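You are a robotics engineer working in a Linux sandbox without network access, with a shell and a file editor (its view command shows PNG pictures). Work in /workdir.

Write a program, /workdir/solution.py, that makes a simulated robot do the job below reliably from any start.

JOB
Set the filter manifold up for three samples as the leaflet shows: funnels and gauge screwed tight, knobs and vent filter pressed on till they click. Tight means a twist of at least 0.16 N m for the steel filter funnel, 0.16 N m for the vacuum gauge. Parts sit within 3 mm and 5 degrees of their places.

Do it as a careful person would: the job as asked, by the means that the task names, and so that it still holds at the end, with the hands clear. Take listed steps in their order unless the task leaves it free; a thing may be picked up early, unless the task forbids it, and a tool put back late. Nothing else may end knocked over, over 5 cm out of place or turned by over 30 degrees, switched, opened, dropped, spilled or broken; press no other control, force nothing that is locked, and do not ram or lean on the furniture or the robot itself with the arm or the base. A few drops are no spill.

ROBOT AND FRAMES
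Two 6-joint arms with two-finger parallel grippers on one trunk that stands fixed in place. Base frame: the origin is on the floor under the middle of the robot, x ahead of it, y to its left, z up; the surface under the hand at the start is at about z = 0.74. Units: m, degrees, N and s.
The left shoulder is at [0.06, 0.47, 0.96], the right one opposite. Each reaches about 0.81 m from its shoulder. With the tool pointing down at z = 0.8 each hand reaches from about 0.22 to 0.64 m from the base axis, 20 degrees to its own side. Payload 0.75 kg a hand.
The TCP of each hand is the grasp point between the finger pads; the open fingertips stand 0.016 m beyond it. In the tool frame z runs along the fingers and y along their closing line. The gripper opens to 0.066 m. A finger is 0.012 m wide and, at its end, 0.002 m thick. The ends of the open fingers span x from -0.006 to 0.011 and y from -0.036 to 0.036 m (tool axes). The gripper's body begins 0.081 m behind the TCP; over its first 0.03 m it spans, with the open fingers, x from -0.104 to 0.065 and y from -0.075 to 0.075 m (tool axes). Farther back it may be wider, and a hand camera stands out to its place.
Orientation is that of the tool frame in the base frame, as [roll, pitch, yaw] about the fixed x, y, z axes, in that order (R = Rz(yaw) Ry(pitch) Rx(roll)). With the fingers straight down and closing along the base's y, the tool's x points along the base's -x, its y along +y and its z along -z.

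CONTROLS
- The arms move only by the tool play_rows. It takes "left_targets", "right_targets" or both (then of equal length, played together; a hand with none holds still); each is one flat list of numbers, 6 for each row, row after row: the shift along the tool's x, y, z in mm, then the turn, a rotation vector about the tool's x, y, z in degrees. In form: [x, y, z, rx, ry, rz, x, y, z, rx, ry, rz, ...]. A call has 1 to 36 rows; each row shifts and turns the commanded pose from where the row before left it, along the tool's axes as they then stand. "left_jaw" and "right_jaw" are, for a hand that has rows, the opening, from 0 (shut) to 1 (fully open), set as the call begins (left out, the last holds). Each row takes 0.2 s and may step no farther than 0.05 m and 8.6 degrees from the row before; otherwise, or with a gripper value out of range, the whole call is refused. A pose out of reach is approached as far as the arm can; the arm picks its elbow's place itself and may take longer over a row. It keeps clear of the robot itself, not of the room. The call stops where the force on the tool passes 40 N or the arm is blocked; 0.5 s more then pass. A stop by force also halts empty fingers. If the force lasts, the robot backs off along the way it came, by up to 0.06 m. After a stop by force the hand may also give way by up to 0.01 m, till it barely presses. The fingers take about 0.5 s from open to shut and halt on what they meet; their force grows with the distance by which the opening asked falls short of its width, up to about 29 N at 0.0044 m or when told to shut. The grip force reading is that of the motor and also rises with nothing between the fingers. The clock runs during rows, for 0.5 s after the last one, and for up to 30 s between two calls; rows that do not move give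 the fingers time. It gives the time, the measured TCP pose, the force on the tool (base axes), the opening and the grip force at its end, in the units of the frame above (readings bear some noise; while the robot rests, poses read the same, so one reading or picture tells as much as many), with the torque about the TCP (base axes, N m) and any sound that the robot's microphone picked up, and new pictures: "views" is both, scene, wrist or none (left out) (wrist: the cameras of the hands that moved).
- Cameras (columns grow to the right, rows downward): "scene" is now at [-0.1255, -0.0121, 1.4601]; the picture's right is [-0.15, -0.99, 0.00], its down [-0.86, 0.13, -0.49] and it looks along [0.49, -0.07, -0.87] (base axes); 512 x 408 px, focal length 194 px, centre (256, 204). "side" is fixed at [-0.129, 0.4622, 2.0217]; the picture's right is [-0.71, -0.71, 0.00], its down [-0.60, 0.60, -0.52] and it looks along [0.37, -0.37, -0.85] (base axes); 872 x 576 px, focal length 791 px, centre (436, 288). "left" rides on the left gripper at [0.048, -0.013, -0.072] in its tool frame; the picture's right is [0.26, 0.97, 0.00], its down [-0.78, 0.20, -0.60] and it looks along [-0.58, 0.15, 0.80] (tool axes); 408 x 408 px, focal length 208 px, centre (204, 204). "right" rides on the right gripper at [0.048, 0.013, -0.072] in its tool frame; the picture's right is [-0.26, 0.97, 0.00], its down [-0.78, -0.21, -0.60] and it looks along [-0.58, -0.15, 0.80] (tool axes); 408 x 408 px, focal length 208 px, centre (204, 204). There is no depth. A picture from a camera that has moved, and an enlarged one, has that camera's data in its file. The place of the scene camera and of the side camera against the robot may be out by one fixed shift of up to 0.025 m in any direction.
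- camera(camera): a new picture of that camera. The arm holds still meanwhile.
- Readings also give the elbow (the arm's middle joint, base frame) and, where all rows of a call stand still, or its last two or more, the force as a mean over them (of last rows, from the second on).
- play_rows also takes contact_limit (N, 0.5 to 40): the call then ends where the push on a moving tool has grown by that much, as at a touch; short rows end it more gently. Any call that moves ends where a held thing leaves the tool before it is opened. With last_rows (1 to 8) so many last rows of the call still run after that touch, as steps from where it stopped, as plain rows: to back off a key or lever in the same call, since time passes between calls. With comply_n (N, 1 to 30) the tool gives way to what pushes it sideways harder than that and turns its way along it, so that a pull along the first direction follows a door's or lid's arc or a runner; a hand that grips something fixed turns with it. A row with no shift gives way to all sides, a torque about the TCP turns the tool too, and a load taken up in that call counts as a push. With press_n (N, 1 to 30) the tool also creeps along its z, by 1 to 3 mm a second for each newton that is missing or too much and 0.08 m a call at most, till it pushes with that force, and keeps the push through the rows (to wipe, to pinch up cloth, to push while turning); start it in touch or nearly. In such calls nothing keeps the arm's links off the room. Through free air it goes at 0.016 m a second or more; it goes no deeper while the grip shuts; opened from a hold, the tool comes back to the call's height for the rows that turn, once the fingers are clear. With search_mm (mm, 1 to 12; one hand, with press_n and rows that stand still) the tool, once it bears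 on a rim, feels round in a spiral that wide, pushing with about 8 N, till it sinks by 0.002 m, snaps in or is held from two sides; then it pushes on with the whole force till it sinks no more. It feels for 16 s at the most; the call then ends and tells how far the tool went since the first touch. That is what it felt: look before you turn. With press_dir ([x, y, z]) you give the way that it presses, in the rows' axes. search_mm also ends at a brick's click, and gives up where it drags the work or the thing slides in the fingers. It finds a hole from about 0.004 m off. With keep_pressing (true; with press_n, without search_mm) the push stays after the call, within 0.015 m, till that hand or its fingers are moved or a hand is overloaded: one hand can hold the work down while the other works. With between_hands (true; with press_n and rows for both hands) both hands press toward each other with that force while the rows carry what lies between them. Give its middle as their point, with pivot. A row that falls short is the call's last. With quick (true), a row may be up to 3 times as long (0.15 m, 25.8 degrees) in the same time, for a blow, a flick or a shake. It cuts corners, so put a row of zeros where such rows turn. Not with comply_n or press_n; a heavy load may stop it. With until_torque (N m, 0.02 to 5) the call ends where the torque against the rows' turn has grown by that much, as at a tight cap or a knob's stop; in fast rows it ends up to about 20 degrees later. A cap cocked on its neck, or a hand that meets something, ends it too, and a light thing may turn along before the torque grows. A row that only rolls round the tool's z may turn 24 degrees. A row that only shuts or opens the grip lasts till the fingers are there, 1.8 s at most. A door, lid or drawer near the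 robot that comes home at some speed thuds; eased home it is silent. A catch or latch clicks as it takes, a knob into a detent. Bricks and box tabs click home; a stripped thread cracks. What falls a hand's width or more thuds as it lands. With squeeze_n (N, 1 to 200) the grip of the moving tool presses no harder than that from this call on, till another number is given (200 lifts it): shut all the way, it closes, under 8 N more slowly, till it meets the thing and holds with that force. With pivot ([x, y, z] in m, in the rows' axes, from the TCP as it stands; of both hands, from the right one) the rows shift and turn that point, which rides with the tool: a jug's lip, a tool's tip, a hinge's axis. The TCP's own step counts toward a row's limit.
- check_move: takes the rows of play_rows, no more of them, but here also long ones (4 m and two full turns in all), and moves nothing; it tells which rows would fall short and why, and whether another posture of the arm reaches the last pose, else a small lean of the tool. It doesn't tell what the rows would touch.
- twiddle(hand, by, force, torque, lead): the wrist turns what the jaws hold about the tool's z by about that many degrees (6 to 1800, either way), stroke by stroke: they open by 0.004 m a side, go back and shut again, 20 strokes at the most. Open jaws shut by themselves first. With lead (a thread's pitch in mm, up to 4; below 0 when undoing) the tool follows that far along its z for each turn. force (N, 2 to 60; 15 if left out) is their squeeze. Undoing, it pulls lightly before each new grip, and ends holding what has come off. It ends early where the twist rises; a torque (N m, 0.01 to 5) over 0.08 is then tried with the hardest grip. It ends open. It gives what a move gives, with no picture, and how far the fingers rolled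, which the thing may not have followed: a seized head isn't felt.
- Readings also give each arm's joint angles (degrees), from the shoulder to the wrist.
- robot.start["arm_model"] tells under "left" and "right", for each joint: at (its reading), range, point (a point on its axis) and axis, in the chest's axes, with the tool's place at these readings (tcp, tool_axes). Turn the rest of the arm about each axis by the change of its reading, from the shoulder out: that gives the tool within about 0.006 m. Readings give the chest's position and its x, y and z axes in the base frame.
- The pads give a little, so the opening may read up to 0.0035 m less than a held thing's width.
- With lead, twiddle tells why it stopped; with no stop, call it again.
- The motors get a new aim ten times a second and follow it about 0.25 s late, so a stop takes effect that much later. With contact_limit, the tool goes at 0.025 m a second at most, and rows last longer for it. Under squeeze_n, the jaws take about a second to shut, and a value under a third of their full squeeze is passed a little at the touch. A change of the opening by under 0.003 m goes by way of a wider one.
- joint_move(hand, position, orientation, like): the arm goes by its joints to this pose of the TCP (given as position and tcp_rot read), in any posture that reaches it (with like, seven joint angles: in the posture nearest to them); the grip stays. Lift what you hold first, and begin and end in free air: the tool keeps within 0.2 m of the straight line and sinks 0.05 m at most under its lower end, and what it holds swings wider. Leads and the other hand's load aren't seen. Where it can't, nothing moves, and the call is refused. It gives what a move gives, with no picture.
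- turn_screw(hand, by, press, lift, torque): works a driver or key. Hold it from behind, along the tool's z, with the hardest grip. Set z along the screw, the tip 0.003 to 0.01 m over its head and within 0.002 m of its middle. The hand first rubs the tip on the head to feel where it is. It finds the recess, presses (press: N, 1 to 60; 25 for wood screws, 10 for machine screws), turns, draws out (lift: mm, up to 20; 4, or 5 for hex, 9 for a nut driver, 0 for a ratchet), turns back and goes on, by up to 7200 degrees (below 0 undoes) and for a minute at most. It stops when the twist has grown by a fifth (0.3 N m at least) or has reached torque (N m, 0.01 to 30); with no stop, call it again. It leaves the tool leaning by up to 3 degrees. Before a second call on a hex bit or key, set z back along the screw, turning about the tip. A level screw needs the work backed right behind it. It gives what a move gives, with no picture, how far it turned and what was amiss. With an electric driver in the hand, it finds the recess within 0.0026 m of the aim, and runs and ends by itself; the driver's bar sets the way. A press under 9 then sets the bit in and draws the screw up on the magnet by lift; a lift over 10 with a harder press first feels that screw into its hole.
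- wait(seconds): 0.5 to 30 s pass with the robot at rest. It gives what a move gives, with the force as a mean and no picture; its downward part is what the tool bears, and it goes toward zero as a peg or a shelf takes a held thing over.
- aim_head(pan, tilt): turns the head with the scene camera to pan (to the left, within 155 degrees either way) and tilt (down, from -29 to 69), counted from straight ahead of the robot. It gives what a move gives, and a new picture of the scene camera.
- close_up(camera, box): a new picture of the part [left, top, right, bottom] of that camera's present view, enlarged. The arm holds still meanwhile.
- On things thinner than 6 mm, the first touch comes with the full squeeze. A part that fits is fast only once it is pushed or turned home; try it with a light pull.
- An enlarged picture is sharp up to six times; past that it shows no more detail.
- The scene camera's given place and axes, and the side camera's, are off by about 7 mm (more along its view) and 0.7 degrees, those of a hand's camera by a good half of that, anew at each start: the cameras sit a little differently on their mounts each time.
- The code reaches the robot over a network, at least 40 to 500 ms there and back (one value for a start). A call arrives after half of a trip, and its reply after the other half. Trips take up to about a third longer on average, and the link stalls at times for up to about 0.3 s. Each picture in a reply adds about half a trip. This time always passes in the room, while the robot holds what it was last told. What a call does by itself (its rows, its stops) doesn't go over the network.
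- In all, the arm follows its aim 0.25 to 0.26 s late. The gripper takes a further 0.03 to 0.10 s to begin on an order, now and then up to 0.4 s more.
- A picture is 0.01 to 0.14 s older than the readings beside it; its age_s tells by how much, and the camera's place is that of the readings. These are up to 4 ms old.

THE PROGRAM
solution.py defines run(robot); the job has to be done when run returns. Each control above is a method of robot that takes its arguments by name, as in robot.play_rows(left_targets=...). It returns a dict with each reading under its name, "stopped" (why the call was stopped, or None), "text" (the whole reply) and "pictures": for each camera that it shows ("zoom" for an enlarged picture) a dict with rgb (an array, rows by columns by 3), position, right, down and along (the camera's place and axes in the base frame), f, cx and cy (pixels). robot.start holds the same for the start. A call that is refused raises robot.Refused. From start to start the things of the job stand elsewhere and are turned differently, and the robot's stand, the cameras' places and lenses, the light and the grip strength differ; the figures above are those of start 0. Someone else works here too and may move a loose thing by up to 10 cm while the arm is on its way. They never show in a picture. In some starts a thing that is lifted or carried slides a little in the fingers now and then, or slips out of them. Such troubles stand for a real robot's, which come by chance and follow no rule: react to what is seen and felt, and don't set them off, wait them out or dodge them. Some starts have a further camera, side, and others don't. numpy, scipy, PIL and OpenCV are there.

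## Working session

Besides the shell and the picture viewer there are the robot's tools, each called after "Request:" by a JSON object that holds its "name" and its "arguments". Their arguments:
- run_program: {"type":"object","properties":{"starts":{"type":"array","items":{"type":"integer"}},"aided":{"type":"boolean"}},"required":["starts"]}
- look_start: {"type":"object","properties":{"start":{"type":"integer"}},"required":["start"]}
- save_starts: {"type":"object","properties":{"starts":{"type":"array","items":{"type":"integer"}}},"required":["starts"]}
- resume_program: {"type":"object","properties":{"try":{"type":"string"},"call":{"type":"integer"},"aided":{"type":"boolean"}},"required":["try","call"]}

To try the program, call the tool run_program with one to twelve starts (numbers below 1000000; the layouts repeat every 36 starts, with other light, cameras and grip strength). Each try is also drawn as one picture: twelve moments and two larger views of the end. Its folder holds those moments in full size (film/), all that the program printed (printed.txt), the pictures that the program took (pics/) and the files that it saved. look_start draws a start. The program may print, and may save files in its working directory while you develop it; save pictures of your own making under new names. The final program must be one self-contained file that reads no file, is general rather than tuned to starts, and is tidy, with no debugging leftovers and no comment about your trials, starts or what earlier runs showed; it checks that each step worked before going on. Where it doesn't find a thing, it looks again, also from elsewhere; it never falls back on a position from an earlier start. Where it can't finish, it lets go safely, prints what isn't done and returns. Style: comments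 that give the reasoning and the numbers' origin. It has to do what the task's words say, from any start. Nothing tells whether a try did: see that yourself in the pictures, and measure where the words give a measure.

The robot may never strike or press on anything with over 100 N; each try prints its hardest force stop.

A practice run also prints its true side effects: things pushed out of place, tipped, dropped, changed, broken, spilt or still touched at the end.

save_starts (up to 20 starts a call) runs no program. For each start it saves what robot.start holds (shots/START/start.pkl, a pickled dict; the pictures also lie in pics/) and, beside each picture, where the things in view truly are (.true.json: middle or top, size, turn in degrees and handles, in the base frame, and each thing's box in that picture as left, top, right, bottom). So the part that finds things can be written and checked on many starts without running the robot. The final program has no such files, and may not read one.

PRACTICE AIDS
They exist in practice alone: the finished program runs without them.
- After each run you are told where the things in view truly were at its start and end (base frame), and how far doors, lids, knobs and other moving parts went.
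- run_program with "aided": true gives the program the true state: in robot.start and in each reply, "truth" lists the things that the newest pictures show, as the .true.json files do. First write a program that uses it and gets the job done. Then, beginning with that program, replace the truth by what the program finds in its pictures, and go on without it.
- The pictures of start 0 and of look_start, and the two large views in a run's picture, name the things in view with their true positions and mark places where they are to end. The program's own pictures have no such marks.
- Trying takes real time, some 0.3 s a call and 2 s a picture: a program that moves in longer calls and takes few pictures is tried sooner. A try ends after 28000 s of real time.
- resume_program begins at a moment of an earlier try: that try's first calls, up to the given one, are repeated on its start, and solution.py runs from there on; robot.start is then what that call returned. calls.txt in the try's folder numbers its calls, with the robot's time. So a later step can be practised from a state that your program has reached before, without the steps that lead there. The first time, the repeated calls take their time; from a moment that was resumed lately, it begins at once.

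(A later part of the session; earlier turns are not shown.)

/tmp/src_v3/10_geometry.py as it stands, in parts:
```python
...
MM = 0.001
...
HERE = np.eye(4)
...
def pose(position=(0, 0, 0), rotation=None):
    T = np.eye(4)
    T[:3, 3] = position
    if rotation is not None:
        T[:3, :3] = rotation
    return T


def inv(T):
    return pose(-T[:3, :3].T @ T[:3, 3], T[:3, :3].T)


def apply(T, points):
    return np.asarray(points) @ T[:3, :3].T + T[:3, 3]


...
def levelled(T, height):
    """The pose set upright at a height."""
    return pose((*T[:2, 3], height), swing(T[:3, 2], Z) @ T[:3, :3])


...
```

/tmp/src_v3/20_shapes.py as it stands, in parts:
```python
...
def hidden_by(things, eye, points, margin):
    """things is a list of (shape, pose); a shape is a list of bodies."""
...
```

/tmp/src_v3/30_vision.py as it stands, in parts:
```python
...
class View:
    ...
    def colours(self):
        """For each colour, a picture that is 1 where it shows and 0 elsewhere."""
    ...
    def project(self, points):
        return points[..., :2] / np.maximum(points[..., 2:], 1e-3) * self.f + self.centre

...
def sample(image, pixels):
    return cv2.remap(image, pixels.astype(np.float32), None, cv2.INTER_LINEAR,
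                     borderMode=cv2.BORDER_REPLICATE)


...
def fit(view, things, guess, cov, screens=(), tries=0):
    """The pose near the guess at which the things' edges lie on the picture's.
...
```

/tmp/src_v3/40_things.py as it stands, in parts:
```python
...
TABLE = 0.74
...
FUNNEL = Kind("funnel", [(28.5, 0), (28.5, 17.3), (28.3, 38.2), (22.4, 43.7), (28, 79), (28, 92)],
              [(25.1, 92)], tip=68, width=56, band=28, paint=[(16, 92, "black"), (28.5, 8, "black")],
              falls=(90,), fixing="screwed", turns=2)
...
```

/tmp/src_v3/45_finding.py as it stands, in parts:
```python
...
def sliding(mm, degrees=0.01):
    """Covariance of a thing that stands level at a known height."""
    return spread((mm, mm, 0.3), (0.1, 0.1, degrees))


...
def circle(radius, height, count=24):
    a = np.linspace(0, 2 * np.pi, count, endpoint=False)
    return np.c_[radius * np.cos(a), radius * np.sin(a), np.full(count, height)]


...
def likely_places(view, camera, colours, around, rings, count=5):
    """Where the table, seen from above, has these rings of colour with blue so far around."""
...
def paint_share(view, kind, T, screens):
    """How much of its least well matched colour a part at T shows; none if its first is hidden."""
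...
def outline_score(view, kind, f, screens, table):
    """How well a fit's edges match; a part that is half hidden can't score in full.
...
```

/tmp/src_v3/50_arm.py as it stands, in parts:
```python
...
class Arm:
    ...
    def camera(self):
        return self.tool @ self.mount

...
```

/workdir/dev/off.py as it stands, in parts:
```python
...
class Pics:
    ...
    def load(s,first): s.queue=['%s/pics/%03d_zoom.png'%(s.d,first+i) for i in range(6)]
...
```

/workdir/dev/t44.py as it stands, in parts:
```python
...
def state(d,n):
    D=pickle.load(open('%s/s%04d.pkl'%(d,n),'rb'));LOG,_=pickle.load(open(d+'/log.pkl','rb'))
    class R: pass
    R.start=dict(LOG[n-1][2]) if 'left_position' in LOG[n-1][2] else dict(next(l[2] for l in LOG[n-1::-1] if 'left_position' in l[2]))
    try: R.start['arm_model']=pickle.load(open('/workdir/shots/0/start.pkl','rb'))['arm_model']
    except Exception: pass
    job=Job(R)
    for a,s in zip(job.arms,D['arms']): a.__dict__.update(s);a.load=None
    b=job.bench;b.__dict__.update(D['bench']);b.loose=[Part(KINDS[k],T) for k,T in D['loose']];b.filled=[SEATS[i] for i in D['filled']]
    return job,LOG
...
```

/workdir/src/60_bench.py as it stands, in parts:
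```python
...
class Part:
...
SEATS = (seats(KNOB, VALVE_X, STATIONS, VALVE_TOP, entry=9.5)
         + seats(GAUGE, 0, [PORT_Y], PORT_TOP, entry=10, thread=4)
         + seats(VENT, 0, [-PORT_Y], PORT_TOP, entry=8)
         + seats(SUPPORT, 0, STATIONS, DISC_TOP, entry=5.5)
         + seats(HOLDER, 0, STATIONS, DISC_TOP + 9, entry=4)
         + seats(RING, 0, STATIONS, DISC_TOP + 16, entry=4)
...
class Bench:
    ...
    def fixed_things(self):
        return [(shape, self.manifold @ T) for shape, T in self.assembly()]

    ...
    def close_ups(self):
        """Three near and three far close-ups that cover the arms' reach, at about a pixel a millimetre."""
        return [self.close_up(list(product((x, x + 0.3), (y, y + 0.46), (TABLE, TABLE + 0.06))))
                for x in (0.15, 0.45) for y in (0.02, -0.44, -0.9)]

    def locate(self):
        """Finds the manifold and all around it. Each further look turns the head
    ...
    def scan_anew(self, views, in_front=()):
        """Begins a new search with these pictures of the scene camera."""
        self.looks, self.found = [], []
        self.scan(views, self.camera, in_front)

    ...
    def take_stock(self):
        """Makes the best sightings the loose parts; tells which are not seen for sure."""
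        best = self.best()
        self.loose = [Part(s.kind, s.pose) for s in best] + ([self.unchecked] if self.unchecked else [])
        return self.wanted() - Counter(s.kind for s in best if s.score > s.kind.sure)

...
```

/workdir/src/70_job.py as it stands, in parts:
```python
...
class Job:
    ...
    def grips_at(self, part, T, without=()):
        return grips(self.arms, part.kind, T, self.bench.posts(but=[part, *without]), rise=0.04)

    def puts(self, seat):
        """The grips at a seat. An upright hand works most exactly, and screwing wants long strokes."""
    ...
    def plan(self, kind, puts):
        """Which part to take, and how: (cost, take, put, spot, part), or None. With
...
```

View /tmp/b.png

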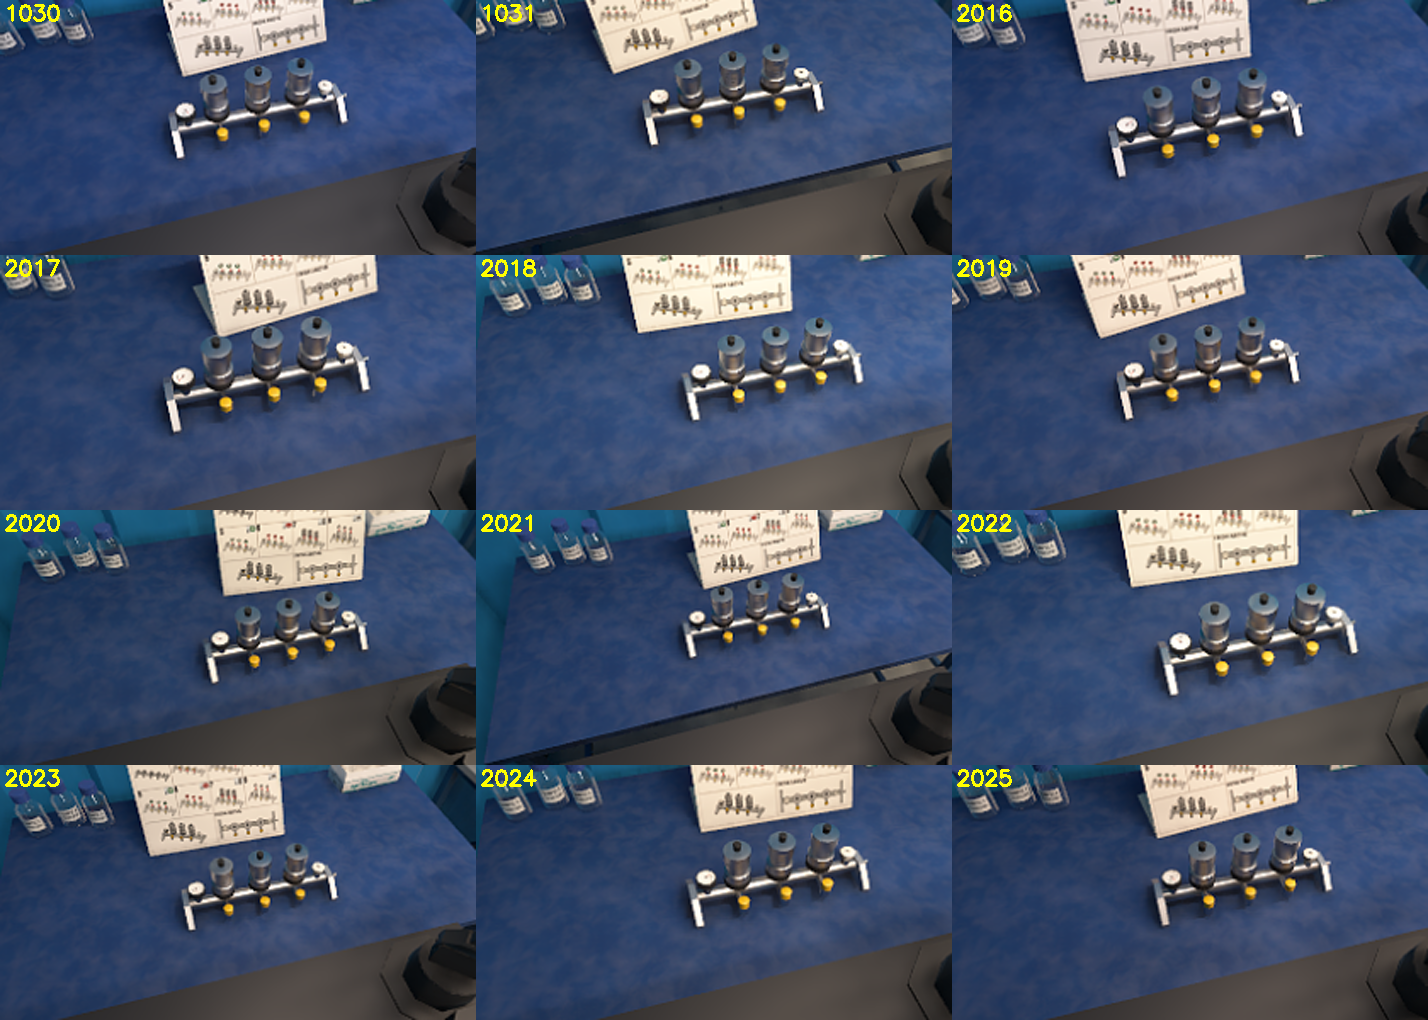

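Request:
{"name": "run_program", "arguments": {"starts": [2026,2027,2028,2029,2030,2031,2032,2033,2034,2035,2036,2037]}}

```text
start 2026: the program ran to its end; ended at 1274 s after 536 calls; force stops 0; side effects: none; picture: runs/043_start2026/film.png
truly, at the start (base frame, m): steel filter support middle [0.284, 0.002, 0.746], turned 26.0 degrees; green membrane holder middle [0.285, -0.076, 0.745], turned 174.0 degrees; red seal ring middle [0.567, -0.32, 0.745], turned 115.0 degrees; funnel lid middle [0.558, -0.431, 0.753], turned 147.0 degrees; steel filter support middle [0.35, 0.212, 0.746], turned -11.0 degrees; green membrane holder middle [0.465, 0.022, 0.745], turned 109.0 degrees; red seal ring middle [0.29, -0.467, 0.745], turned -17.0 degrees; funnel lid middle [0.327, -0.823, 0.753], turned 94.0 degrees; steel filter support middle [0.33, 0.328, 0.746], turned -62.0 degrees; green membrane holder middle [0.614, 0.009, 0.745], turned -80.0 degrees; red seal ring middle [0.599, -0.623, 0.745], turned 122.0 degrees; funnel lid middle [0.504, -0.693, 0.753], turned -133.0 degrees; steel filter funnel middle [0.465, 0.099, 0.786], turned -90.0 degrees; yellow valve knob middle [0.514, -0.516, 0.749], turned -97.0 degrees; steel filter funnel middle [0.595, -0.112, 0.786], turned 8.0 degrees; yellow valve knob middle [0.25, -0.678, 0.749], turned -133.0 degrees
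truly, at the end (base frame, m): steel filter support middle [0.435, -0.155, 0.813], turned -19.0 degrees; green membrane holder middle [0.436, -0.155, 0.821], turned -171.0 degrees; red seal ring middle [0.436, -0.345, 0.828], turned 100.0 degrees; funnel lid middle [0.435, -0.345, 0.897], turned 57.0 degrees; steel filter support middle [0.435, -0.25, 0.813], turned -11.0 degrees; green membrane holder middle [0.435, -0.25, 0.821], turned 64.0 degrees; red seal ring middle [0.435, -0.251, 0.828], turned -17.0 degrees; funnel lid middle [0.435, -0.155, 0.897], turned 139.0 degrees; steel filter support middle [0.434, -0.345, 0.813], turned -47.0 degrees; green membrane holder middle [0.435, -0.345, 0.821], turned -124.0 degrees; red seal ring middle [0.435, -0.155, 0.828], turned -164.0 degrees; funnel lid middle [0.435, -0.25, 0.897], turned -103.0 degrees; steel filter funnel middle [0.435, -0.155, 0.844], turned -164.0 degrees; yellow valve knob middle [0.379, -0.25, 0.789], turned -67.0 degrees; steel filter funnel middle [0.435, -0.345, 0.844], turned 53.0 degrees; yellow valve knob middle [0.379, -0.155, 0.789], turned 141.0 degrees
Setback: the valve knob is not where it was.
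The manifold is set up for three samples.

start 2027: the program ran to its end; ended at 2177 s after 733 calls; force stops 0; side effects: none; picture: runs/043_start2027/film.png
truly, at the start (base frame, m): steel filter support middle [0.349, -0.074, 0.746], turned -22.0 degrees; green membrane holder middle [0.502, 0.129, 0.745], turned 17.0 degrees; red seal ring middle [0.544, -0.549, 0.745], turned -133.0 degrees; funnel lid middle [0.61, -0.378, 0.753], turned 117.0 degrees; steel filter support middle [0.362, 0.061, 0.746], turned -133.0 degrees; green membrane holder middle [0.661, 0.182, 0.745], turned -161.0 degrees; red seal ring middle [0.323, -0.451, 0.745], turned -52.0 degrees; funnel lid middle [0.402, -0.802, 0.753], turned -33.0 degrees; steel filter support middle [0.369, 0.181, 0.746], turned 30.0 degrees; green membrane holder middle [0.62, -0.06, 0.745], turned 118.0 degrees; red seal ring middle [0.337, -0.521, 0.745], turned -5.0 degrees; funnel lid middle [0.426, -0.609, 0.753], turned -113.0 degrees; steel filter funnel middle [0.458, 0.015, 0.786], turned -122.0 degrees; yellow valve knob middle [0.477, -0.758, 0.749], turned -38.0 degrees; steel filter funnel middle [0.588, 0.038, 0.786], turned -151.0 degrees; yellow valve knob middle [0.522, -0.683, 0.749], turned 176.0 degrees
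truly, at the end (base frame, m): steel filter support middle [0.485, -0.155, 0.813], turned 129.0 degrees; red seal ring middle [0.485, -0.154, 0.828], turned -57.0 degrees; funnel lid middle [0.485, -0.346, 0.897], turned 43.0 degrees; steel filter support middle [0.485, -0.25, 0.813], turned -162.0 degrees; green membrane holder middle [0.484, -0.251, 0.821], turned 79.0 degrees; red seal ring middle [0.484, -0.345, 0.828], turned 24.0 degrees; funnel lid middle [0.485, -0.155, 0.897], turned 13.0 degrees; steel filter support middle [0.484, -0.345, 0.813], turned -59.0 degrees; green membrane holder middle [0.484, -0.345, 0.821], turned 119.0 degrees; red seal ring middle [0.485, -0.25, 0.828], turned 56.0 degrees; funnel lid middle [0.485, -0.249, 0.897], turned -99.0 degrees; steel filter funnel middle [0.485, -0.155, 0.844], turned 179.0 degrees; yellow valve knob middle [0.429, -0.25, 0.789], turned 99.0 degrees; steel filter funnel middle [0.485, -0.345, 0.844], turned -151.0 degrees; yellow valve knob middle [0.429, -0.345, 0.789], turned 146.0 degrees; steel filter funnel middle [0.485, -0.25, 0.844], turned -28.0 degrees
Setback: the right hand was stopped: stopped in row 19 (right hand): the held thing left the tool; the commanded pose is now the measured one.
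Setback: the valve knob does not go onto its seat.
Setback: the right hand was stopped: out of reach.
The manifold is set up for three samples.

start 2028: the program ran to its end; ended at 1423 s after 626 calls; force stops 0; side effects: none; picture: runs/043_start2028/film.png
truly, at the start (base frame, m): steel filter support middle [0.346, -0.1, 0.746], turned -172.0 degrees; green membrane holder middle [0.641, -0.111, 0.745], turned -120.0 degrees; red seal ring middle [0.603, -0.253, 0.745], turned 111.0 degrees; funnel lid middle [0.55, -0.456, 0.753], turned -34.0 degrees; steel filter support middle [0.368, 0.204, 0.746], turned -143.0 degrees; green membrane holder middle [0.382, 0.378, 0.745], turned 28.0 degrees; red seal ring middle [0.338, -0.18, 0.745], turned 174.0 degrees; funnel lid middle [0.312, -0.446, 0.753], turned 9.0 degrees; steel filter support middle [0.38, 0.131, 0.746], turned 177.0 degrees; green membrane holder middle [0.504, 0.194, 0.745], turned 125.0 degrees; red seal ring middle [0.439, -0.609, 0.745], turned -60.0 degrees; funnel lid middle [0.565, -0.664, 0.753], turned -165.0 degrees; steel filter funnel middle [0.591, 0.136, 0.786], turned -63.0 degrees; steel filter funnel middle [0.493, 0.108, 0.786], turned -104.0 degrees; yellow valve knob middle [0.623, -0.329, 0.749], turned 65.0 degrees; steel filter funnel middle [0.629, 0.255, 0.786], turned 72.0 degrees
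truly, at the end (base frame, m): steel filter support middle [0.485, -0.055, 0.813], turned -156.0 degrees; green membrane holder middle [0.485, -0.245, 0.821], turned -74.0 degrees; red seal ring middle [0.485, -0.245, 0.828], turned -113.0 degrees; funnel lid middle [0.485, -0.055, 0.897], turned -18.0 degrees; steel filter support middle [0.484, -0.15, 0.813], turned 173.0 degrees; green membrane holder middle [0.485, -0.055, 0.821], turned -16.0 degrees; red seal ring middle [0.486, -0.055, 0.828], turned -170.0 degrees; funnel lid middle [0.485, -0.151, 0.897], turned 9.0 degrees; steel filter support middle [0.485, -0.245, 0.813], turned -107.0 degrees; green membrane holder middle [0.485, -0.15, 0.821], turned 81.0 degrees; red seal ring middle [0.485, -0.15, 0.828], turned -29.0 degrees; funnel lid middle [0.485, -0.245, 0.897], turned -135.0 degrees; steel filter funnel middle [0.485, -0.245, 0.844], turned -63.0 degrees; yellow valve knob middle [0.429, -0.245, 0.789], turned -18.0 degrees; steel filter funnel middle [0.485, -0.055, 0.844], turned -74.0 degrees; yellow valve knob middle [0.429, -0.055, 0.789], turned -68.0 degrees
Setback: the valve knob is not where it was.
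The manifold is set up for three samples.

start 2029: the program ran to its end; ended at 1540 s after 563 calls; force stops 0; side effects: none; picture: runs/043_start2029/film.png
truly, at the start (base frame, m): steel filter support middle [0.491, 0.1, 0.746], turned 5.0 degrees; green membrane holder middle [0.23, -0.194, 0.745], turned 14.0 degrees; red seal ring middle [0.443, -0.691, 0.745], turned 3.0 degrees; funnel lid middle [0.327, -0.718, 0.753], turned -10.0 degrees; steel filter support middle [0.255, 0.063, 0.746], turned -71.0 degrees; green membrane holder middle [0.384, 0.184, 0.745], turned -100.0 degrees; red seal ring middle [0.397, -0.819, 0.745], turned 80.0 degrees; funnel lid middle [0.398, -0.594, 0.753], turned 143.0 degrees; steel filter support middle [0.415, 0.285, 0.746], turned -133.0 degrees; green membrane holder middle [0.267, 0.171, 0.745], turned -35.0 degrees; red seal ring middle [0.503, -0.377, 0.745], turned 24.0 degrees; funnel lid middle [0.501, -0.798, 0.753], turned -70.0 degrees; steel filter funnel middle [0.578, 0.015, 0.786], turned -103.0 degrees; yellow valve knob middle [0.234, -0.477, 0.749], turned 115.0 degrees; steel filter funnel middle [0.582, 0.132, 0.786], turned 60.0 degrees; yellow valve knob middle [0.511, -0.643, 0.749], turned 108.0 degrees
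truly, at the end (base frame, m): steel filter support middle [0.385, -0.345, 0.813], turned -89.0 degrees; green membrane holder middle [0.385, -0.154, 0.821], turned -105.0 degrees; red seal ring middle [0.386, -0.155, 0.828], turned 93.0 degrees; funnel lid middle [0.385, -0.154, 0.897], turned 35.0 degrees; steel filter support middle [0.385, -0.155, 0.813], turned 169.0 degrees; green membrane holder middle [0.385, -0.249, 0.821], turned 129.0 degrees; red seal ring middle [0.385, -0.25, 0.828], turned 125.0 degrees; funnel lid middle [0.385, -0.25, 0.897], turned 159.0 degrees; steel filter support middle [0.385, -0.25, 0.813], turned 77.0 degrees; green membrane holder middle [0.385, -0.344, 0.821], turned -137.0 degrees; red seal ring middle [0.386, -0.344, 0.828], turned -111.0 degrees; funnel lid middle [0.385, -0.345, 0.897], turned -25.0 degrees; steel filter funnel middle [0.385, -0.345, 0.844], turned -88.0 degrees; yellow valve knob middle [0.329, -0.345, 0.789], turned -11.0 degrees; steel filter funnel middle [0.385, -0.25, 0.844], turned 16.0 degrees; yellow valve knob middle [0.329, -0.155, 0.789], turned -57.0 degrees
Setback: the valve knob is not where it was.
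The manifold is set up for three samples.

start 2030: the program ran to its end; ended at 1401 s after 553 calls; force stops 0; side effects: none; picture: runs/043_start2030/film.png
truly, at the start (base frame, m): steel filter support middle [0.357, 0.067, 0.746], turned 152.0 degrees; green membrane holder middle [0.305, 0.311, 0.745], turned -85.0 degrees; red seal ring middle [0.297, -0.672, 0.745], turned -30.0 degrees; funnel lid middle [0.498, -0.562, 0.753], turned -22.0 degrees; steel filter support middle [0.315, -0.088, 0.746], turned 21.0 degrees; green membrane holder middle [0.581, 0.217, 0.745], turned -23.0 degrees; red seal ring middle [0.417, -0.731, 0.745], turned -122.0 degrees; funnel lid middle [0.56, -0.393, 0.753], turned -57.0 degrees; steel filter support middle [0.368, 0.154, 0.746], turned -154.0 degrees; green membrane holder middle [0.493, 0.231, 0.745], turned -62.0 degrees; red seal ring middle [0.386, -0.616, 0.745], turned -32.0 degrees; funnel lid middle [0.595, -0.602, 0.753], turned -65.0 degrees; steel filter funnel middle [0.465, 0.134, 0.786], turned -115.0 degrees; yellow valve knob middle [0.357, -0.479, 0.749], turned -16.0 degrees; steel filter funnel middle [0.425, 0.328, 0.786], turned -39.0 degrees; yellow valve knob middle [0.329, -0.41, 0.749], turned 164.0 degrees
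truly, at the end (base frame, m): steel filter support middle [0.435, -0.2, 0.813], turned 47.0 degrees; green membrane holder middle [0.435, -0.2, 0.821], turned -55.0 degrees; red seal ring middle [0.435, -0.105, 0.828], turned 75.0 degrees; funnel lid middle [0.435, -0.105, 0.897], turned -7.0 degrees; steel filter support middle [0.436, -0.105, 0.813], turned 96.0 degrees; green membrane holder middle [0.435, -0.105, 0.821], turned -22.0 degrees; red seal ring middle [0.435, -0.295, 0.828], turned -2.0 degrees; funnel lid middle [0.435, -0.295, 0.897], turned 63.0 degrees; steel filter support middle [0.435, -0.295, 0.813], turned 160.0 degrees; green membrane holder middle [0.435, -0.295, 0.821], turned -137.0 degrees; red seal ring middle [0.435, -0.2, 0.828], turned -2.0 degrees; funnel lid middle [0.435, -0.199, 0.897], turned -50.0 degrees; steel filter funnel middle [0.435, -0.105, 0.844], turned 155.0 degrees; yellow valve knob middle [0.379, -0.105, 0.789], turned 164.0 degrees; steel filter funnel middle [0.435, -0.2, 0.844], turned -99.0 degrees; yellow valve knob middle [0.379, -0.2, 0.789], turned 152.0 degrees
The manifold is set up for three samples.

start 2031: the program ran to its end; ended at 1150 s after 526 calls; force stops 0; side effects: none; picture: runs/043_start2031/film.png
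truly, at the start (base frame, m): steel filter support middle [0.3, 0.055, 0.746], turned -141.0 degrees; green membrane holder middle [0.399, 0.04, 0.745], turned 70.0 degrees; red seal ring middle [0.345, -0.767, 0.745], turned 63.0 degrees; funnel lid middle [0.576, -0.32, 0.753], turned -168.0 degrees; steel filter support middle [0.324, -0.128, 0.746], turned 169.0 degrees; green membrane holder middle [0.568, 0.01, 0.745], turned 36.0 degrees; red seal ring middle [0.495, -0.731, 0.745], turned 77.0 degrees; funnel lid middle [0.587, -0.61, 0.753], turned 21.0 degrees; steel filter support middle [0.485, 0.091, 0.746], turned -149.0 degrees; green membrane holder middle [0.578, 0.274, 0.745], turned -68.0 degrees; red seal ring middle [0.339, -0.69, 0.745], turned -82.0 degrees; funnel lid middle [0.381, -0.549, 0.753], turned -109.0 degrees; steel filter funnel middle [0.301, 0.141, 0.786], turned 23.0 degrees; yellow valve knob middle [0.251, -0.474, 0.749], turned 59.0 degrees; steel filter funnel middle [0.298, -0.044, 0.786], turned 57.0 degrees; yellow valve knob middle [0.255, -0.139, 0.749], turned 177.0 degrees
truly, at the end (base frame, m): steel filter support middle [0.435, -0.249, 0.813], turned 118.0 degrees; green membrane holder middle [0.436, -0.154, 0.821], turned 115.0 degrees; red seal ring middle [0.436, -0.25, 0.828], turned 128.0 degrees; funnel lid middle [0.435, -0.345, 0.897], turned -49.0 degrees; steel filter support middle [0.435, -0.155, 0.813], turned 94.0 degrees; green membrane holder middle [0.436, -0.345, 0.821], turned -145.0 degrees; red seal ring middle [0.436, -0.154, 0.828], turned 167.0 degrees; funnel lid middle [0.435, -0.25, 0.897], turned 36.0 degrees; steel filter support middle [0.436, -0.345, 0.813], turned 155.0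 degrees; green membrane holder middle [0.436, -0.25, 0.821], turned -82.0 degrees; red seal ring middle [0.436, -0.345, 0.828], turned 37.0 degrees; funnel lid middle [0.435, -0.155, 0.897], turned -94.0 degrees; steel filter funnel middle [0.435, -0.25, 0.844], turned 9.0 degrees; yellow valve knob middle [0.379, -0.25, 0.789], turned -151.0 degrees; steel filter funnel middle [0.435, -0.155, 0.844], turned -3.0 degrees; yellow valve knob middle [0.379, -0.345, 0.789], turned 147.0 degrees
The manifold is set up for three samples.

start 2032: the program ran to its end; ended at 1529 s after 645 calls; force stops 0; side effects: none; picture: runs/043_start2032/film.png
truly, at the start (base frame, m): steel filter support middle [0.383, 0.227, 0.746], turned -75.0 degrees; green membrane holder middle [0.504, 0.18, 0.745], turned 162.0 degrees; red seal ring middle [0.55, -0.241, 0.745], turned -129.0 degrees; funnel lid middle [0.465, -0.584, 0.753], turned 176.0 degrees; steel filter support middle [0.514, 0.106, 0.746], turned 34.0 degrees; green membrane holder middle [0.518, 0.259, 0.745], turned 86.0 degrees; red seal ring middle [0.323, -0.629, 0.745], turned -154.0 degrees; funnel lid middle [0.564, -0.734, 0.753], turned 14.0 degrees; steel filter support middle [0.315, -0.12, 0.746], turned -156.0 degrees; green membrane holder middle [0.288, 0.097, 0.745], turned 172.0 degrees; red seal ring middle [0.645, -0.437, 0.745], turned -137.0 degrees; funnel lid middle [0.373, -0.524, 0.753], turned 66.0 degrees; steel filter funnel middle [0.563, 0.017, 0.786], turned -97.0 degrees; yellow valve knob middle [0.407, -0.758, 0.749], turned 164.0 degrees; steel filter funnel middle [0.374, 0.351, 0.786], turned -120.0 degrees; yellow valve knob middle [0.293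, -0.373, 0.749], turned 45.0 degrees
truly, at the end (base frame, m): steel filter support middle [0.435, -0.2, 0.813], turned -105.0 degrees; green membrane holder middle [0.435, -0.2, 0.821], turned 26.0 degrees; red seal ring middle [0.434, -0.2, 0.828], turned -74.0 degrees; funnel lid middle [0.435, -0.105, 0.897], turned -154.0 degrees; steel filter support middle [0.435, -0.295, 0.813], turned -142.0 degrees; green membrane holder middle [0.434, -0.295, 0.821], turned 56.0 degrees; red seal ring middle [0.436, -0.105, 0.828], turned -64.0 degrees; funnel lid middle [0.435, -0.199, 0.897], turned 44.0 degrees; steel filter support middle [0.435, -0.105, 0.813], turned -95.0 degrees; green membrane holder middle [0.435, -0.104, 0.821], turned 141.0 degrees; red seal ring middle [0.434, -0.295, 0.828], turned 29.0 degrees; funnel lid middle [0.435, -0.295, 0.897], turned 66.0 degrees; steel filter funnel middle [0.435, -0.295, 0.844], turned -140.0 degrees; yellow valve knob middle [0.379, -0.2, 0.789], turned -166.0 degrees; steel filter funnel middle [0.435, -0.105, 0.844], turned -143.0 degrees; yellow valve knob middle [0.379, -0.295, 0.789], turned -45.0 degrees
Setback: the left hand was stopped: stopped in row 14 (left hand): the held thing left the tool; the commanded pose is now the measured one.
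Setback: the left hand was stopped: stopped in row 11 (left hand): the held thing left the tool; the commanded pose is now the measured one.
Setback: the right hand was stopped: stopped in row 12 (right hand): the held thing left the tool; the commanded pose is now the measured one.
Setback: the right hand was stopped: stopped in row 11 (right hand): the held thing left the tool; the commanded pose is now the measured one.
The manifold is set up for three samples.

start 2033: the program ran to its end; ended at 1259 s after 559 calls; force stops 0; side effects: none; picture: runs/043_start2033/film.png
truly, at the start (base frame, m): steel filter support middle [0.367, -0.166, 0.746], turned 44.0 degrees; green membrane holder middle [0.48, 0.012, 0.745], turned 179.0 degrees; red seal ring middle [0.496, -0.641, 0.745], turned -17.0 degrees; funnel lid middle [0.61, -0.596, 0.753], turned 77.0 degrees; steel filter support middle [0.439, 0.21, 0.746], turned 120.0 degrees; green membrane holder middle [0.577, 0.146, 0.745], turned -100.0 degrees; red seal ring middle [0.316, -0.725, 0.745], turned 58.0 degrees; funnel lid middle [0.317, -0.633, 0.753], turned 128.0 degrees; steel filter support middle [0.4, 0.067, 0.746], turned 89.0 degrees; green membrane holder middle [0.321, -0.006, 0.745], turned 116.0 degrees; red seal ring middle [0.465, -0.81, 0.745], turned -33.0 degrees; funnel lid middle [0.377, -0.54, 0.753], turned 154.0 degrees; steel filter funnel middle [0.484, 0.113, 0.786], turned -23.0 degrees; yellow valve knob middle [0.586, -0.524, 0.749], turned -8.0 degrees; steel filter funnel middle [0.613, -0.106, 0.786], turned 13.0 degrees; yellow valve knob middle [0.498, -0.555, 0.749], turned 111.0 degrees
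truly, at the end (base frame, m): steel filter support middle [0.485, -0.155, 0.813], turned -16.0 degrees; green membrane holder middle [0.485, -0.345, 0.821], turned 58.0 degrees; red seal ring middle [0.485, -0.25, 0.828], turned 12.0 degrees; funnel lid middle [0.485, -0.25, 0.897], turned 92.0 degrees; steel filter support middle [0.485, -0.345, 0.813], turned 14.0 degrees; green membrane holder middle [0.485, -0.25, 0.821], turned -115.0 degrees; red seal ring middle [0.484, -0.345, 0.828], turned -168.0 degrees; funnel lid middle [0.485, -0.345, 0.897], turned 157.0 degrees; steel filter support middle [0.485, -0.25, 0.813], turned 14.0 degrees; green membrane holder middle [0.486, -0.155, 0.821], turned 115.0 degrees; red seal ring middle [0.485, -0.155, 0.828], turned 72.0 degrees; funnel lid middle [0.485, -0.155, 0.897], turned 168.0 degrees; steel filter funnel middle [0.485, -0.25, 0.844], turned -54.0 degrees; yellow valve knob middle [0.429, -0.345, 0.789], turned 51.0 degrees; steel filter funnel middle [0.485, -0.345, 0.844], turned 43.0 degrees; yellow valve knob middle [0.429, -0.25, 0.789], turned 110.0 degrees
Setback: the membrane holder does not sit right.
The manifold is set up for three samples.

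start 2034: the program ran to its end; ended at 1258 s after 545 calls; force stops 0; side effects: none; picture: runs/043_start2034/film.png
truly, at the start (base frame, m): steel filter support middle [0.381, 0.311, 0.746], turned 17.0 degrees; green membrane holder middle [0.384, 0.217, 0.745], turned 117.0 degrees; red seal ring middle [0.602, -0.233, 0.745], turned -162.0 degrees; funnel lid middle [0.464, -0.764, 0.753], turned -169.0 degrees; steel filter support middle [0.264, 0.102, 0.746], turned 161.0 degrees; green membrane holder middle [0.324, -0.018, 0.745], turned -87.0 degrees; red seal ring middle [0.562, -0.326, 0.745], turned -146.0 degrees; funnel lid middle [0.374, -0.645, 0.753], turned 91.0 degrees; steel filter support middle [0.268, 0.191, 0.746], turned -94.0 degrees; green membrane holder middle [0.561, 0.138, 0.745], turned -169.0 degrees; red seal ring middle [0.471, -0.48, 0.745], turned -102.0 degrees; funnel lid middle [0.66, -0.546, 0.753], turned -8.0 degrees; steel filter funnel middle [0.474, 0.158, 0.786], turned 2.0 degrees; yellow valve knob middle [0.463, -0.672, 0.749], turned -97.0 degrees; steel filter funnel middle [0.345, 0.131, 0.786], turned -98.0 degrees; yellow valve knob middle [0.328, -0.247, 0.749], turned 30.0 degrees
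truly, at the end (base frame, m): steel filter support middle [0.435, -0.104, 0.813], turned -43.0 degrees; green membrane holder middle [0.435, -0.2, 0.821], turned 42.0 degrees; red seal ring middle [0.434, -0.295, 0.828], turned 153.0 degrees; funnel lid middle [0.435, -0.105, 0.897], turned -139.0 degrees; steel filter support middle [0.435, -0.2, 0.813], turned -109.0 degrees; green membrane holder middle [0.435, -0.104, 0.821], turned 153.0 degrees; red seal ring middle [0.435, -0.105, 0.828], turned -145.0 degrees; funnel lid middle [0.435, -0.2, 0.897], turned 121.0 degrees; steel filter support middle [0.435, -0.295, 0.813], turned -19.0 degrees; green membrane holder middle [0.435, -0.295, 0.821], turned -34.0 degrees; red seal ring middle [0.435, -0.2, 0.828], turned -42.0 degrees; funnel lid middle [0.435, -0.294, 0.897], turned -8.0 degrees; steel filter funnel middle [0.435, -0.2, 0.844], turned -28.0 degrees; yellow valve knob middle [0.379, -0.2, 0.789], turned -97.0 degrees; steel filter funnel middle [0.435, -0.105, 0.844], turned -173.0 degrees; yellow valve knob middle [0.379, -0.295, 0.789], turned 15.0 degrees
The manifold is set up for three samples.

start 2035: the program ran to its end; ended at 1308 s after 571 calls; force stops 0; side effects: none; picture: runs/043_start2035/film.png
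truly, at the start (base frame, m): steel filter support middle [0.464, 0.132, 0.746], turned 69.0 degrees; green membrane holder middle [0.612, -0.293, 0.745], turned 142.0 degrees; red seal ring middle [0.595, -0.52, 0.745], turned 40.0 degrees; funnel lid middle [0.515, -0.806, 0.753], turned -107.0 degrees; steel filter support middle [0.528, 0.212, 0.746], turned -135.0 degrees; green membrane holder middle [0.622, -0.04, 0.745], turned 93.0 degrees; red seal ring middle [0.538, -0.635, 0.745], turned -112.0 degrees; funnel lid middle [0.329, -0.674, 0.753], turned 126.0 degrees; steel filter support middle [0.425, 0.009, 0.746], turned 168.0 degrees; green membrane holder middle [0.693, 0.213, 0.745], turned -109.0 degrees; red seal ring middle [0.396, -0.761, 0.745], turned 170.0 degrees; funnel lid middle [0.7, -0.617, 0.753], turned 163.0 degrees; steel filter funnel middle [0.522, 0.05, 0.786], turned -4.0 degrees; yellow valve knob middle [0.324, -0.522, 0.749], turned -172.0 degrees; steel filter funnel middle [0.32, 0.182, 0.786], turned -150.0 degrees; yellow valve knob middle [0.376, -0.531, 0.749], turned 174.0 degrees
truly, at the end (base frame, m): steel filter support middle [0.485, -0.25, 0.813], turned -6.0 degrees; green membrane holder middle [0.486, -0.154, 0.821], turned 82.0 degrees; red seal ring middle [0.484, -0.25, 0.828], turned 54.0 degrees; funnel lid middle [0.485, -0.249, 0.897], turned -62.0 degrees; steel filter support middle [0.485, -0.155, 0.813], turned 75.0 degrees; green membrane holder middle [0.484, -0.345, 0.821], turned 48.0 degrees; red seal ring middle [0.485, -0.344, 0.828], turned -8.0 degrees; funnel lid middle [0.484, -0.155, 0.897], turned -174.0 degrees; steel filter support middle [0.485, -0.345, 0.813], turned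 -102.0 degrees; green membrane holder middle [0.485, -0.25, 0.821], turned 116.0 degrees; red seal ring middle [0.485, -0.154, 0.828], turned -73.0 degrees; funnel lid middle [0.484, -0.345, 0.897], turned -166.0 degrees; steel filter funnel middle [0.485, -0.25, 0.844], turned -34.0 degrees; yellow valve knob middle [0.429, -0.155, 0.789], turned -157.0 degrees; steel filter funnel middle [0.485, -0.155, 0.844], turned 132.0 degrees; yellow valve knob middle [0.429, -0.25, 0.789], turned -172.0 degrees
The manifold is set up for three samples.

start 2036: the program ran to its end; ended at 2094 s after 739 calls; force stops 0; side effects: none; picture: runs/043_start2036/film.png
truly, at the start (base frame, m): steel filter support middle [0.276, 0.327, 0.746], turned 64.0 degrees; green membrane holder middle [0.452, 0.432, 0.745], turned -124.0 degrees; red seal ring middle [0.602, -0.385, 0.745], turned 81.0 degrees; funnel lid middle [0.465, -0.391, 0.753], turned 155.0 degrees; steel filter support middle [0.319, -0.14, 0.746], turned 44.0 degrees; green membrane holder middle [0.557, 0.088, 0.745], turned 19.0 degrees; red seal ring middle [0.382, -0.559, 0.745], turned -38.0 degrees; funnel lid middle [0.303, -0.406, 0.753], turned 9.0 degrees; steel filter support middle [0.288, 0.051, 0.746], turned -12.0 degrees; green membrane holder middle [0.493, 0.186, 0.745], turned 20.0 degrees; red seal ring middle [0.504, -0.505, 0.745], turned 153.0 degrees; funnel lid middle [0.641, -0.548, 0.753], turned 151.0 degrees; steel filter funnel middle [0.671, 0.203, 0.786], turned 40.0 degrees; yellow valve knob middle [0.562, -0.248, 0.749], turned 162.0 degrees; steel filter funnel middle [0.378, 0.207, 0.786], turned 55.0 degrees; yellow valve knob middle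 [0.575, -0.663, 0.749], turned 149.0 degrees
truly, at the end (base frame, m): steel filter support middle [0.435, -0.195, 0.813], turned 51.0 degrees; green membrane holder middle [0.435, -0.005, 0.821], turned 162.0 degrees; red seal ring middle [0.435, -0.195, 0.828], turned -68.0 degrees; funnel lid middle [0.465, -0.391, 0.753], turned 155.0 degrees; steel filter support middle [0.435, -0.005, 0.813], turned 104.0 degrees; green membrane holder middle [0.436, -0.195, 0.821], turned 20.0 degrees; red seal ring middle [0.435, -0.004, 0.828], turned 37.0 degrees; funnel lid middle [0.303, -0.406, 0.753], turned 9.0 degrees; steel filter support middle [0.435, -0.1, 0.813], turned -102.0 degrees; red seal ring middle [0.435, -0.1, 0.828], turned 154.0 degrees; funnel lid middle [0.641, -0.548, 0.753], turned 151.0 degrees; steel filter funnel middle [0.317, -0.069, 0.786], turned -5.0 degrees; yellow valve knob middle [0.379, -0.195, 0.789], turned 117.0 degrees; steel filter funnel middle [0.435, -0.1, 0.844], turned 25.0 degrees; yellow valve knob middle [0.379, -0.1, 0.789], turned -15.0 degrees; steel filter funnel middle [0.435, -0.005, 0.844], turned 16.0 degrees
Setback: the right hand was stopped: stopped in row 13 (right hand): the held thing left the tool; the commanded pose is now the measured one.
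Setback: no funnel is in sight and in reach.
Setback: no funnel is in sight and in reach.
Setback: no funnel is in sight and in reach.
Setback: no funnel is in sight and in reach.
Setback: the funnel is not where it was.
Setback: no funnel is in sight and in reach.
Setback: no funnel is in sight and in reach.
Setback: no funnel is in sight and in reach.
Setback: no funnel is in sight and in reach.
Giving up: the funnel could not be fitted.
Not fitted: 1 x funnel, 3 x funnel lid

start 2037: the program ran to its end; ended at 1273 s after 504 calls; force stops 0; side effects: none; picture: runs/043_start2037/film.png
truly, at the start (base frame, m): steel filter support middle [0.279, -0.002, 0.746], turned -105.0 degrees; green membrane holder middle [0.58, -0.153, 0.745], turned -131.0 degrees; red seal ring middle [0.317, -0.232, 0.745], turned 72.0 degrees; funnel lid middle [0.283, -0.473, 0.753], turned 27.0 degrees; steel filter support middle [0.276, 0.141, 0.746], turned -105.0 degrees; green membrane holder middle [0.378, 0.116, 0.745], turned -14.0 degrees; red seal ring middle [0.296, -0.695, 0.745], turned -145.0 degrees; funnel lid middle [0.527, -0.536, 0.753], turned -13.0 degrees; steel filter support middle [0.312, 0.231, 0.746], turned -97.0 degrees; green membrane holder middle [0.451, 0.371, 0.745], turned -17.0 degrees; red seal ring middle [0.446, -0.745, 0.745], turned 101.0 degrees; funnel lid middle [0.294, -0.575, 0.753], turned 68.0 degrees; steel filter funnel middle [0.566, -0.253, 0.786], turned 86.0 degrees; yellow valve knob middle [0.509, -0.599, 0.749], turned 98.0 degrees; steel filter funnel middle [0.388, 0.231, 0.786], turned 84.0 degrees; yellow valve knob middle [0.543, -0.397, 0.749], turned -80.0 degrees
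truly, at the end (base frame, m): steel filter support middle [0.435, -0.105, 0.813], turned 150.0 degrees; green membrane holder middle [0.435, -0.295, 0.821], turned -130.0 degrees; red seal ring middle [0.434, -0.295, 0.828], turned 87.0 degrees; funnel lid middle [0.436, -0.295, 0.897], turned 26.0 degrees; steel filter support middle [0.434, -0.2, 0.813], turned 165.0 degrees; red seal ring middle [0.434, -0.106, 0.828], turned -39.0 degrees; funnel lid middle [0.435, -0.2, 0.897], turned 2.0 degrees; steel filter support middle [0.435, -0.295, 0.813], turned -172.0 degrees; green membrane holder middle [0.435, -0.2, 0.821], turned -92.0 degrees; red seal ring middle [0.434, -0.2, 0.828], turned 145.0 degrees; funnel lid middle [0.434, -0.105, 0.897], turned 97.0 degrees; steel filter funnel middle [0.435, -0.105, 0.844], turned 26.0 degrees; yellow valve knob middle [0.379, -0.2, 0.789], turned -156.0 degrees; steel filter funnel middle [0.435, -0.2, 0.844], turned 53.0 degrees; yellow valve knob middle [0.379, -0.295, 0.789], turned -65.0 degrees; steel filter funnel middle [0.435, -0.295, 0.844], turned -152.0 degrees
The manifold is set up for three samples.
```

```bash
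cd /workdir/runs/043_start2036; cat ../../dev/off.py; grep -n "close_up" calls.txt | awk -F: '{print $2}' | cut -c1-40 | awk 'NR%6==1'; ls pics | grep png | sort -n | tail -32 | tr '\n' ' '; python - <<'E'
import cv2,numpy as np,glob,os
fs=sorted(glob.glob('pics/*.png'),key=lambda f:int(os.path.basename(f).split('_')[0]))
z=[f for f in fs if 'zoom' in f][-6:];h=[f for f in fs if f.endswith(('left.png','right.png'))][-8:]
ims=[cv2.imread(f) for f in (z[1],h[3],h[4])]
ims=[cv2.resize(i,(int(i.shape[1]*500/i.shape[0]),500)) for i in ims]
cv2.imwrite('/tmp/a.png',np.hstack(ims))
E
```

```text
"""Rebuilds a Job offline from the pictures of an unaided run."""
from lib import *
class Pics:
    class Refused(Exception): pass
    def __init__(s,d,start):
        s.d=d;s.start=start;s.queue=[]
    def load(s,first): s.queue=['%s/pics/%03d_zoom.png'%(s.d,first+i) for i in range(6)]
    def aim_head(s,**k): return dict(pictures=dict(scene=pic(s.d+'/pics/003_scene.png')))
    def close_up(s,**k): return dict(pictures=dict(zoom=pic(s.queue.pop(0))))
def rebuild(d,first=None,filled=0):
    start=pickle.load(open('/workdir/shots/%s/start.pkl'%d.split('start')[-1],'rb'))
    r=Pics(d,start);job=Job(r);b=job.bench
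    r.load(4);b.locate()
    if first:
        b.filled=list(SEATS[:filled]);r.load(first);views=b.close_ups()
        b.looks,b.found=[],[];b.scan(views,b.camera);print('missing',[k.name for k in b.take_stock().elements()])
    return job
4 5.6 s close_up
513 1198.7 s close_up
538 1296.7 s close_up
563 1395.7 s close_up
588 1495.1 s close_up
613 1592.1 s close_up
640 1697.9 s close_up
665 1797.7 s close_up
690 1896.3 s close_up
715 1995.7 s close_up
738_left.png 740_left.png 743_right.png 745_right.png 748_zoom.png 749_zoom.png 750_zoom.png 751_zoom.png 752_zoom.png 753_zoom.png 755_right.png 757_right.png 759_right.png 761_right.png 764_left.png 766_left.png 769_right.png 771_right.png 773_zoom.png 774_zoom.png 775_zoom.png 776_zoom.png 778_zoom.png 779_zoom.png 781_right.png 783_right.png 785_right.png 787_right.png 790_left.png 792_left.png 795_right.png 797_right.png 
```

View /tmp/a.png

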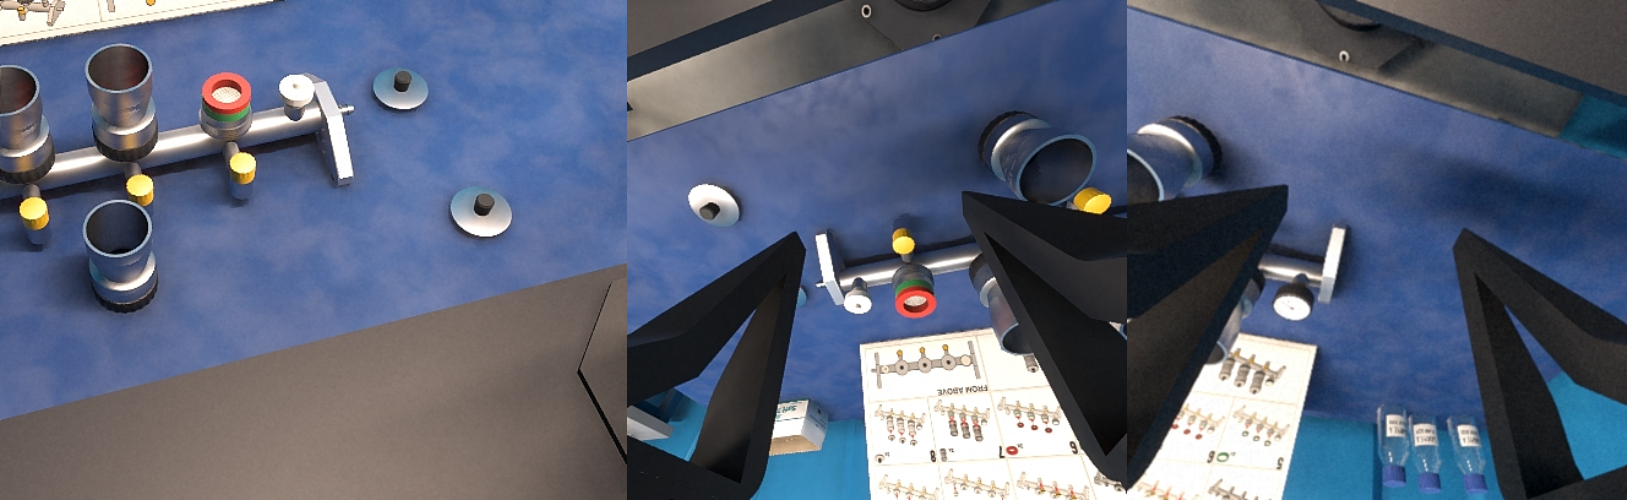

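```bash
cd /workdir/dev; cat > t95.py <<'E'
from off import *
d='/workdir/runs/043_start2036'
start=pickle.load(open('/workdir/shots/0/start.pkl','rb'))
r=Pics(d,start);job=Job(r);b=job.bench;r.load(4);b.locate();b.filled=list(SEATS[:16]);r.load(748);V=b.close_ups();b.scan_anew(V)
print('missing',[k.name for k in b.take_stock().elements()])
for s in sorted([s for s in b.found if s.kind is FUNNEL],key=lambda s:-s.score)[:4]: print(round(s.score,2),s.pose[:3,3])
v=V[1];known=b.fixed_things();screens=[(sh,inv(b.camera)@T) for sh,T in known]
print('manifold',b.manifold[:3,3]);print('likely',likely_places(v,b.camera,v.colours,FUNNEL.radius,FUNNEL.paint))
place=b.manifold[:3,3]+(.317-.435,-.069+.1,0);g=inv(b.camera)@pose(place)
f=fit(v,[(FUNNEL.shape,HERE)],g,sliding(4),screens,tries=1);print(f.share,f.count,outline_score(v,FUNNEL,f,screens,v.colours['table']),paint_share(v,FUNNEL,f.T,screens))
for radius,height,colour in FUNNEL.paint:
    p=circle(radius*MM,height*MM);vis=~hidden_by([(FUNNEL.shape,HERE)],inv(f.T)[:3,3],p,-.3*MM);at=v.project(apply(f.T,p))
    print(vis.astype(int),sample(v.colours[colour],at[None]).round(1),sample(v.rgb,at[None])[0][vis][::3].tolist())
at=v.project(apply(f.T,circle(FUNNEL.radius+8*MM,0)));print('table',sample(v.colours['table'],at[None]).mean())
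for a in job.arms: a.errors[:2]=b.manifold[:2,3]-(.435,-.1)
p=Part(FUNNEL,levelled(b.camera@f.T,TABLE));b.loose=[q for q in b.loose if q.kind is not FUNNEL]+[p];print(len(job.grips_at(p,p.pose)),job.plan(FUNNEL,job.puts(SEATS[16])))
E
timeout 300 python t95.py
```

```text
missing ['funnel']
0.16 [ 0.3682 -0.0611  0.74  ]
0.07 [0.414 0.081 0.74 ]
0.04 [ 0.3741 -0.0255  0.74  ]
0.02 [ 0.4865 -0.9492  0.74  ]
manifold [ 0.4257 -0.086   0.74  ]
likely [array([ 0.3675, -0.0606,  0.74  ]), array([ 0.405 , -0.0781,  0.74  ]), array([ 0.4875, -0.1006,  0.74  ]), array([ 0.38  , -0.0206,  0.74  ]), array([ 0.4625, -0.0006,  0.74  ])]
0.7624113475177305 215 0.7624113475177305 0.3458252
[1 1 1 1 1 1 1 1 1 1 1 1 1 1 1 1 1 1 1 1 1 1 1 1] [[0.  0.9 1.  1.  1.  1.  1.  1.  0.9 0.5 0.  0.  0.  0.  0.  0.  0.  0.  0.  0.  0.  0.  0.  0. ]] [[53, 57, 78], [51, 53, 62], [42, 40, 47], [44, 47, 62], [31, 39, 56], [32, 37, 54], [25, 29, 43], [39, 45, 65]]
[0 0 0 0 0 0 1 1 1 1 1 1 1 1 1 1 1 1 0 0 0 0 0 0] [[0.4 0.  0.  0.  0.  0.  0.  0.  0.  0.  0.4 1.  1.  1.  1.  1.  1.  1.  0.4 0.  0.  0.  0.  0.2]] [[11, 15, 30], [12, 17, 28], [24, 25, 31], [35, 33, 39]]
table 0.80078125
181 (np.float64(4.463107109753381), Grip(cost=np.float64(1.6303092452903862), arm=<lib.Arm object at 0x7f19cad76210>, tilt=0, yaw=120), Grip(cost=np.float64(2.832797864462995), arm=<lib.Arm object at 0x7f19cad76210>, tilt=0, yaw=90), None, <lib.Part object at 0x7f19dea924d0>)
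```

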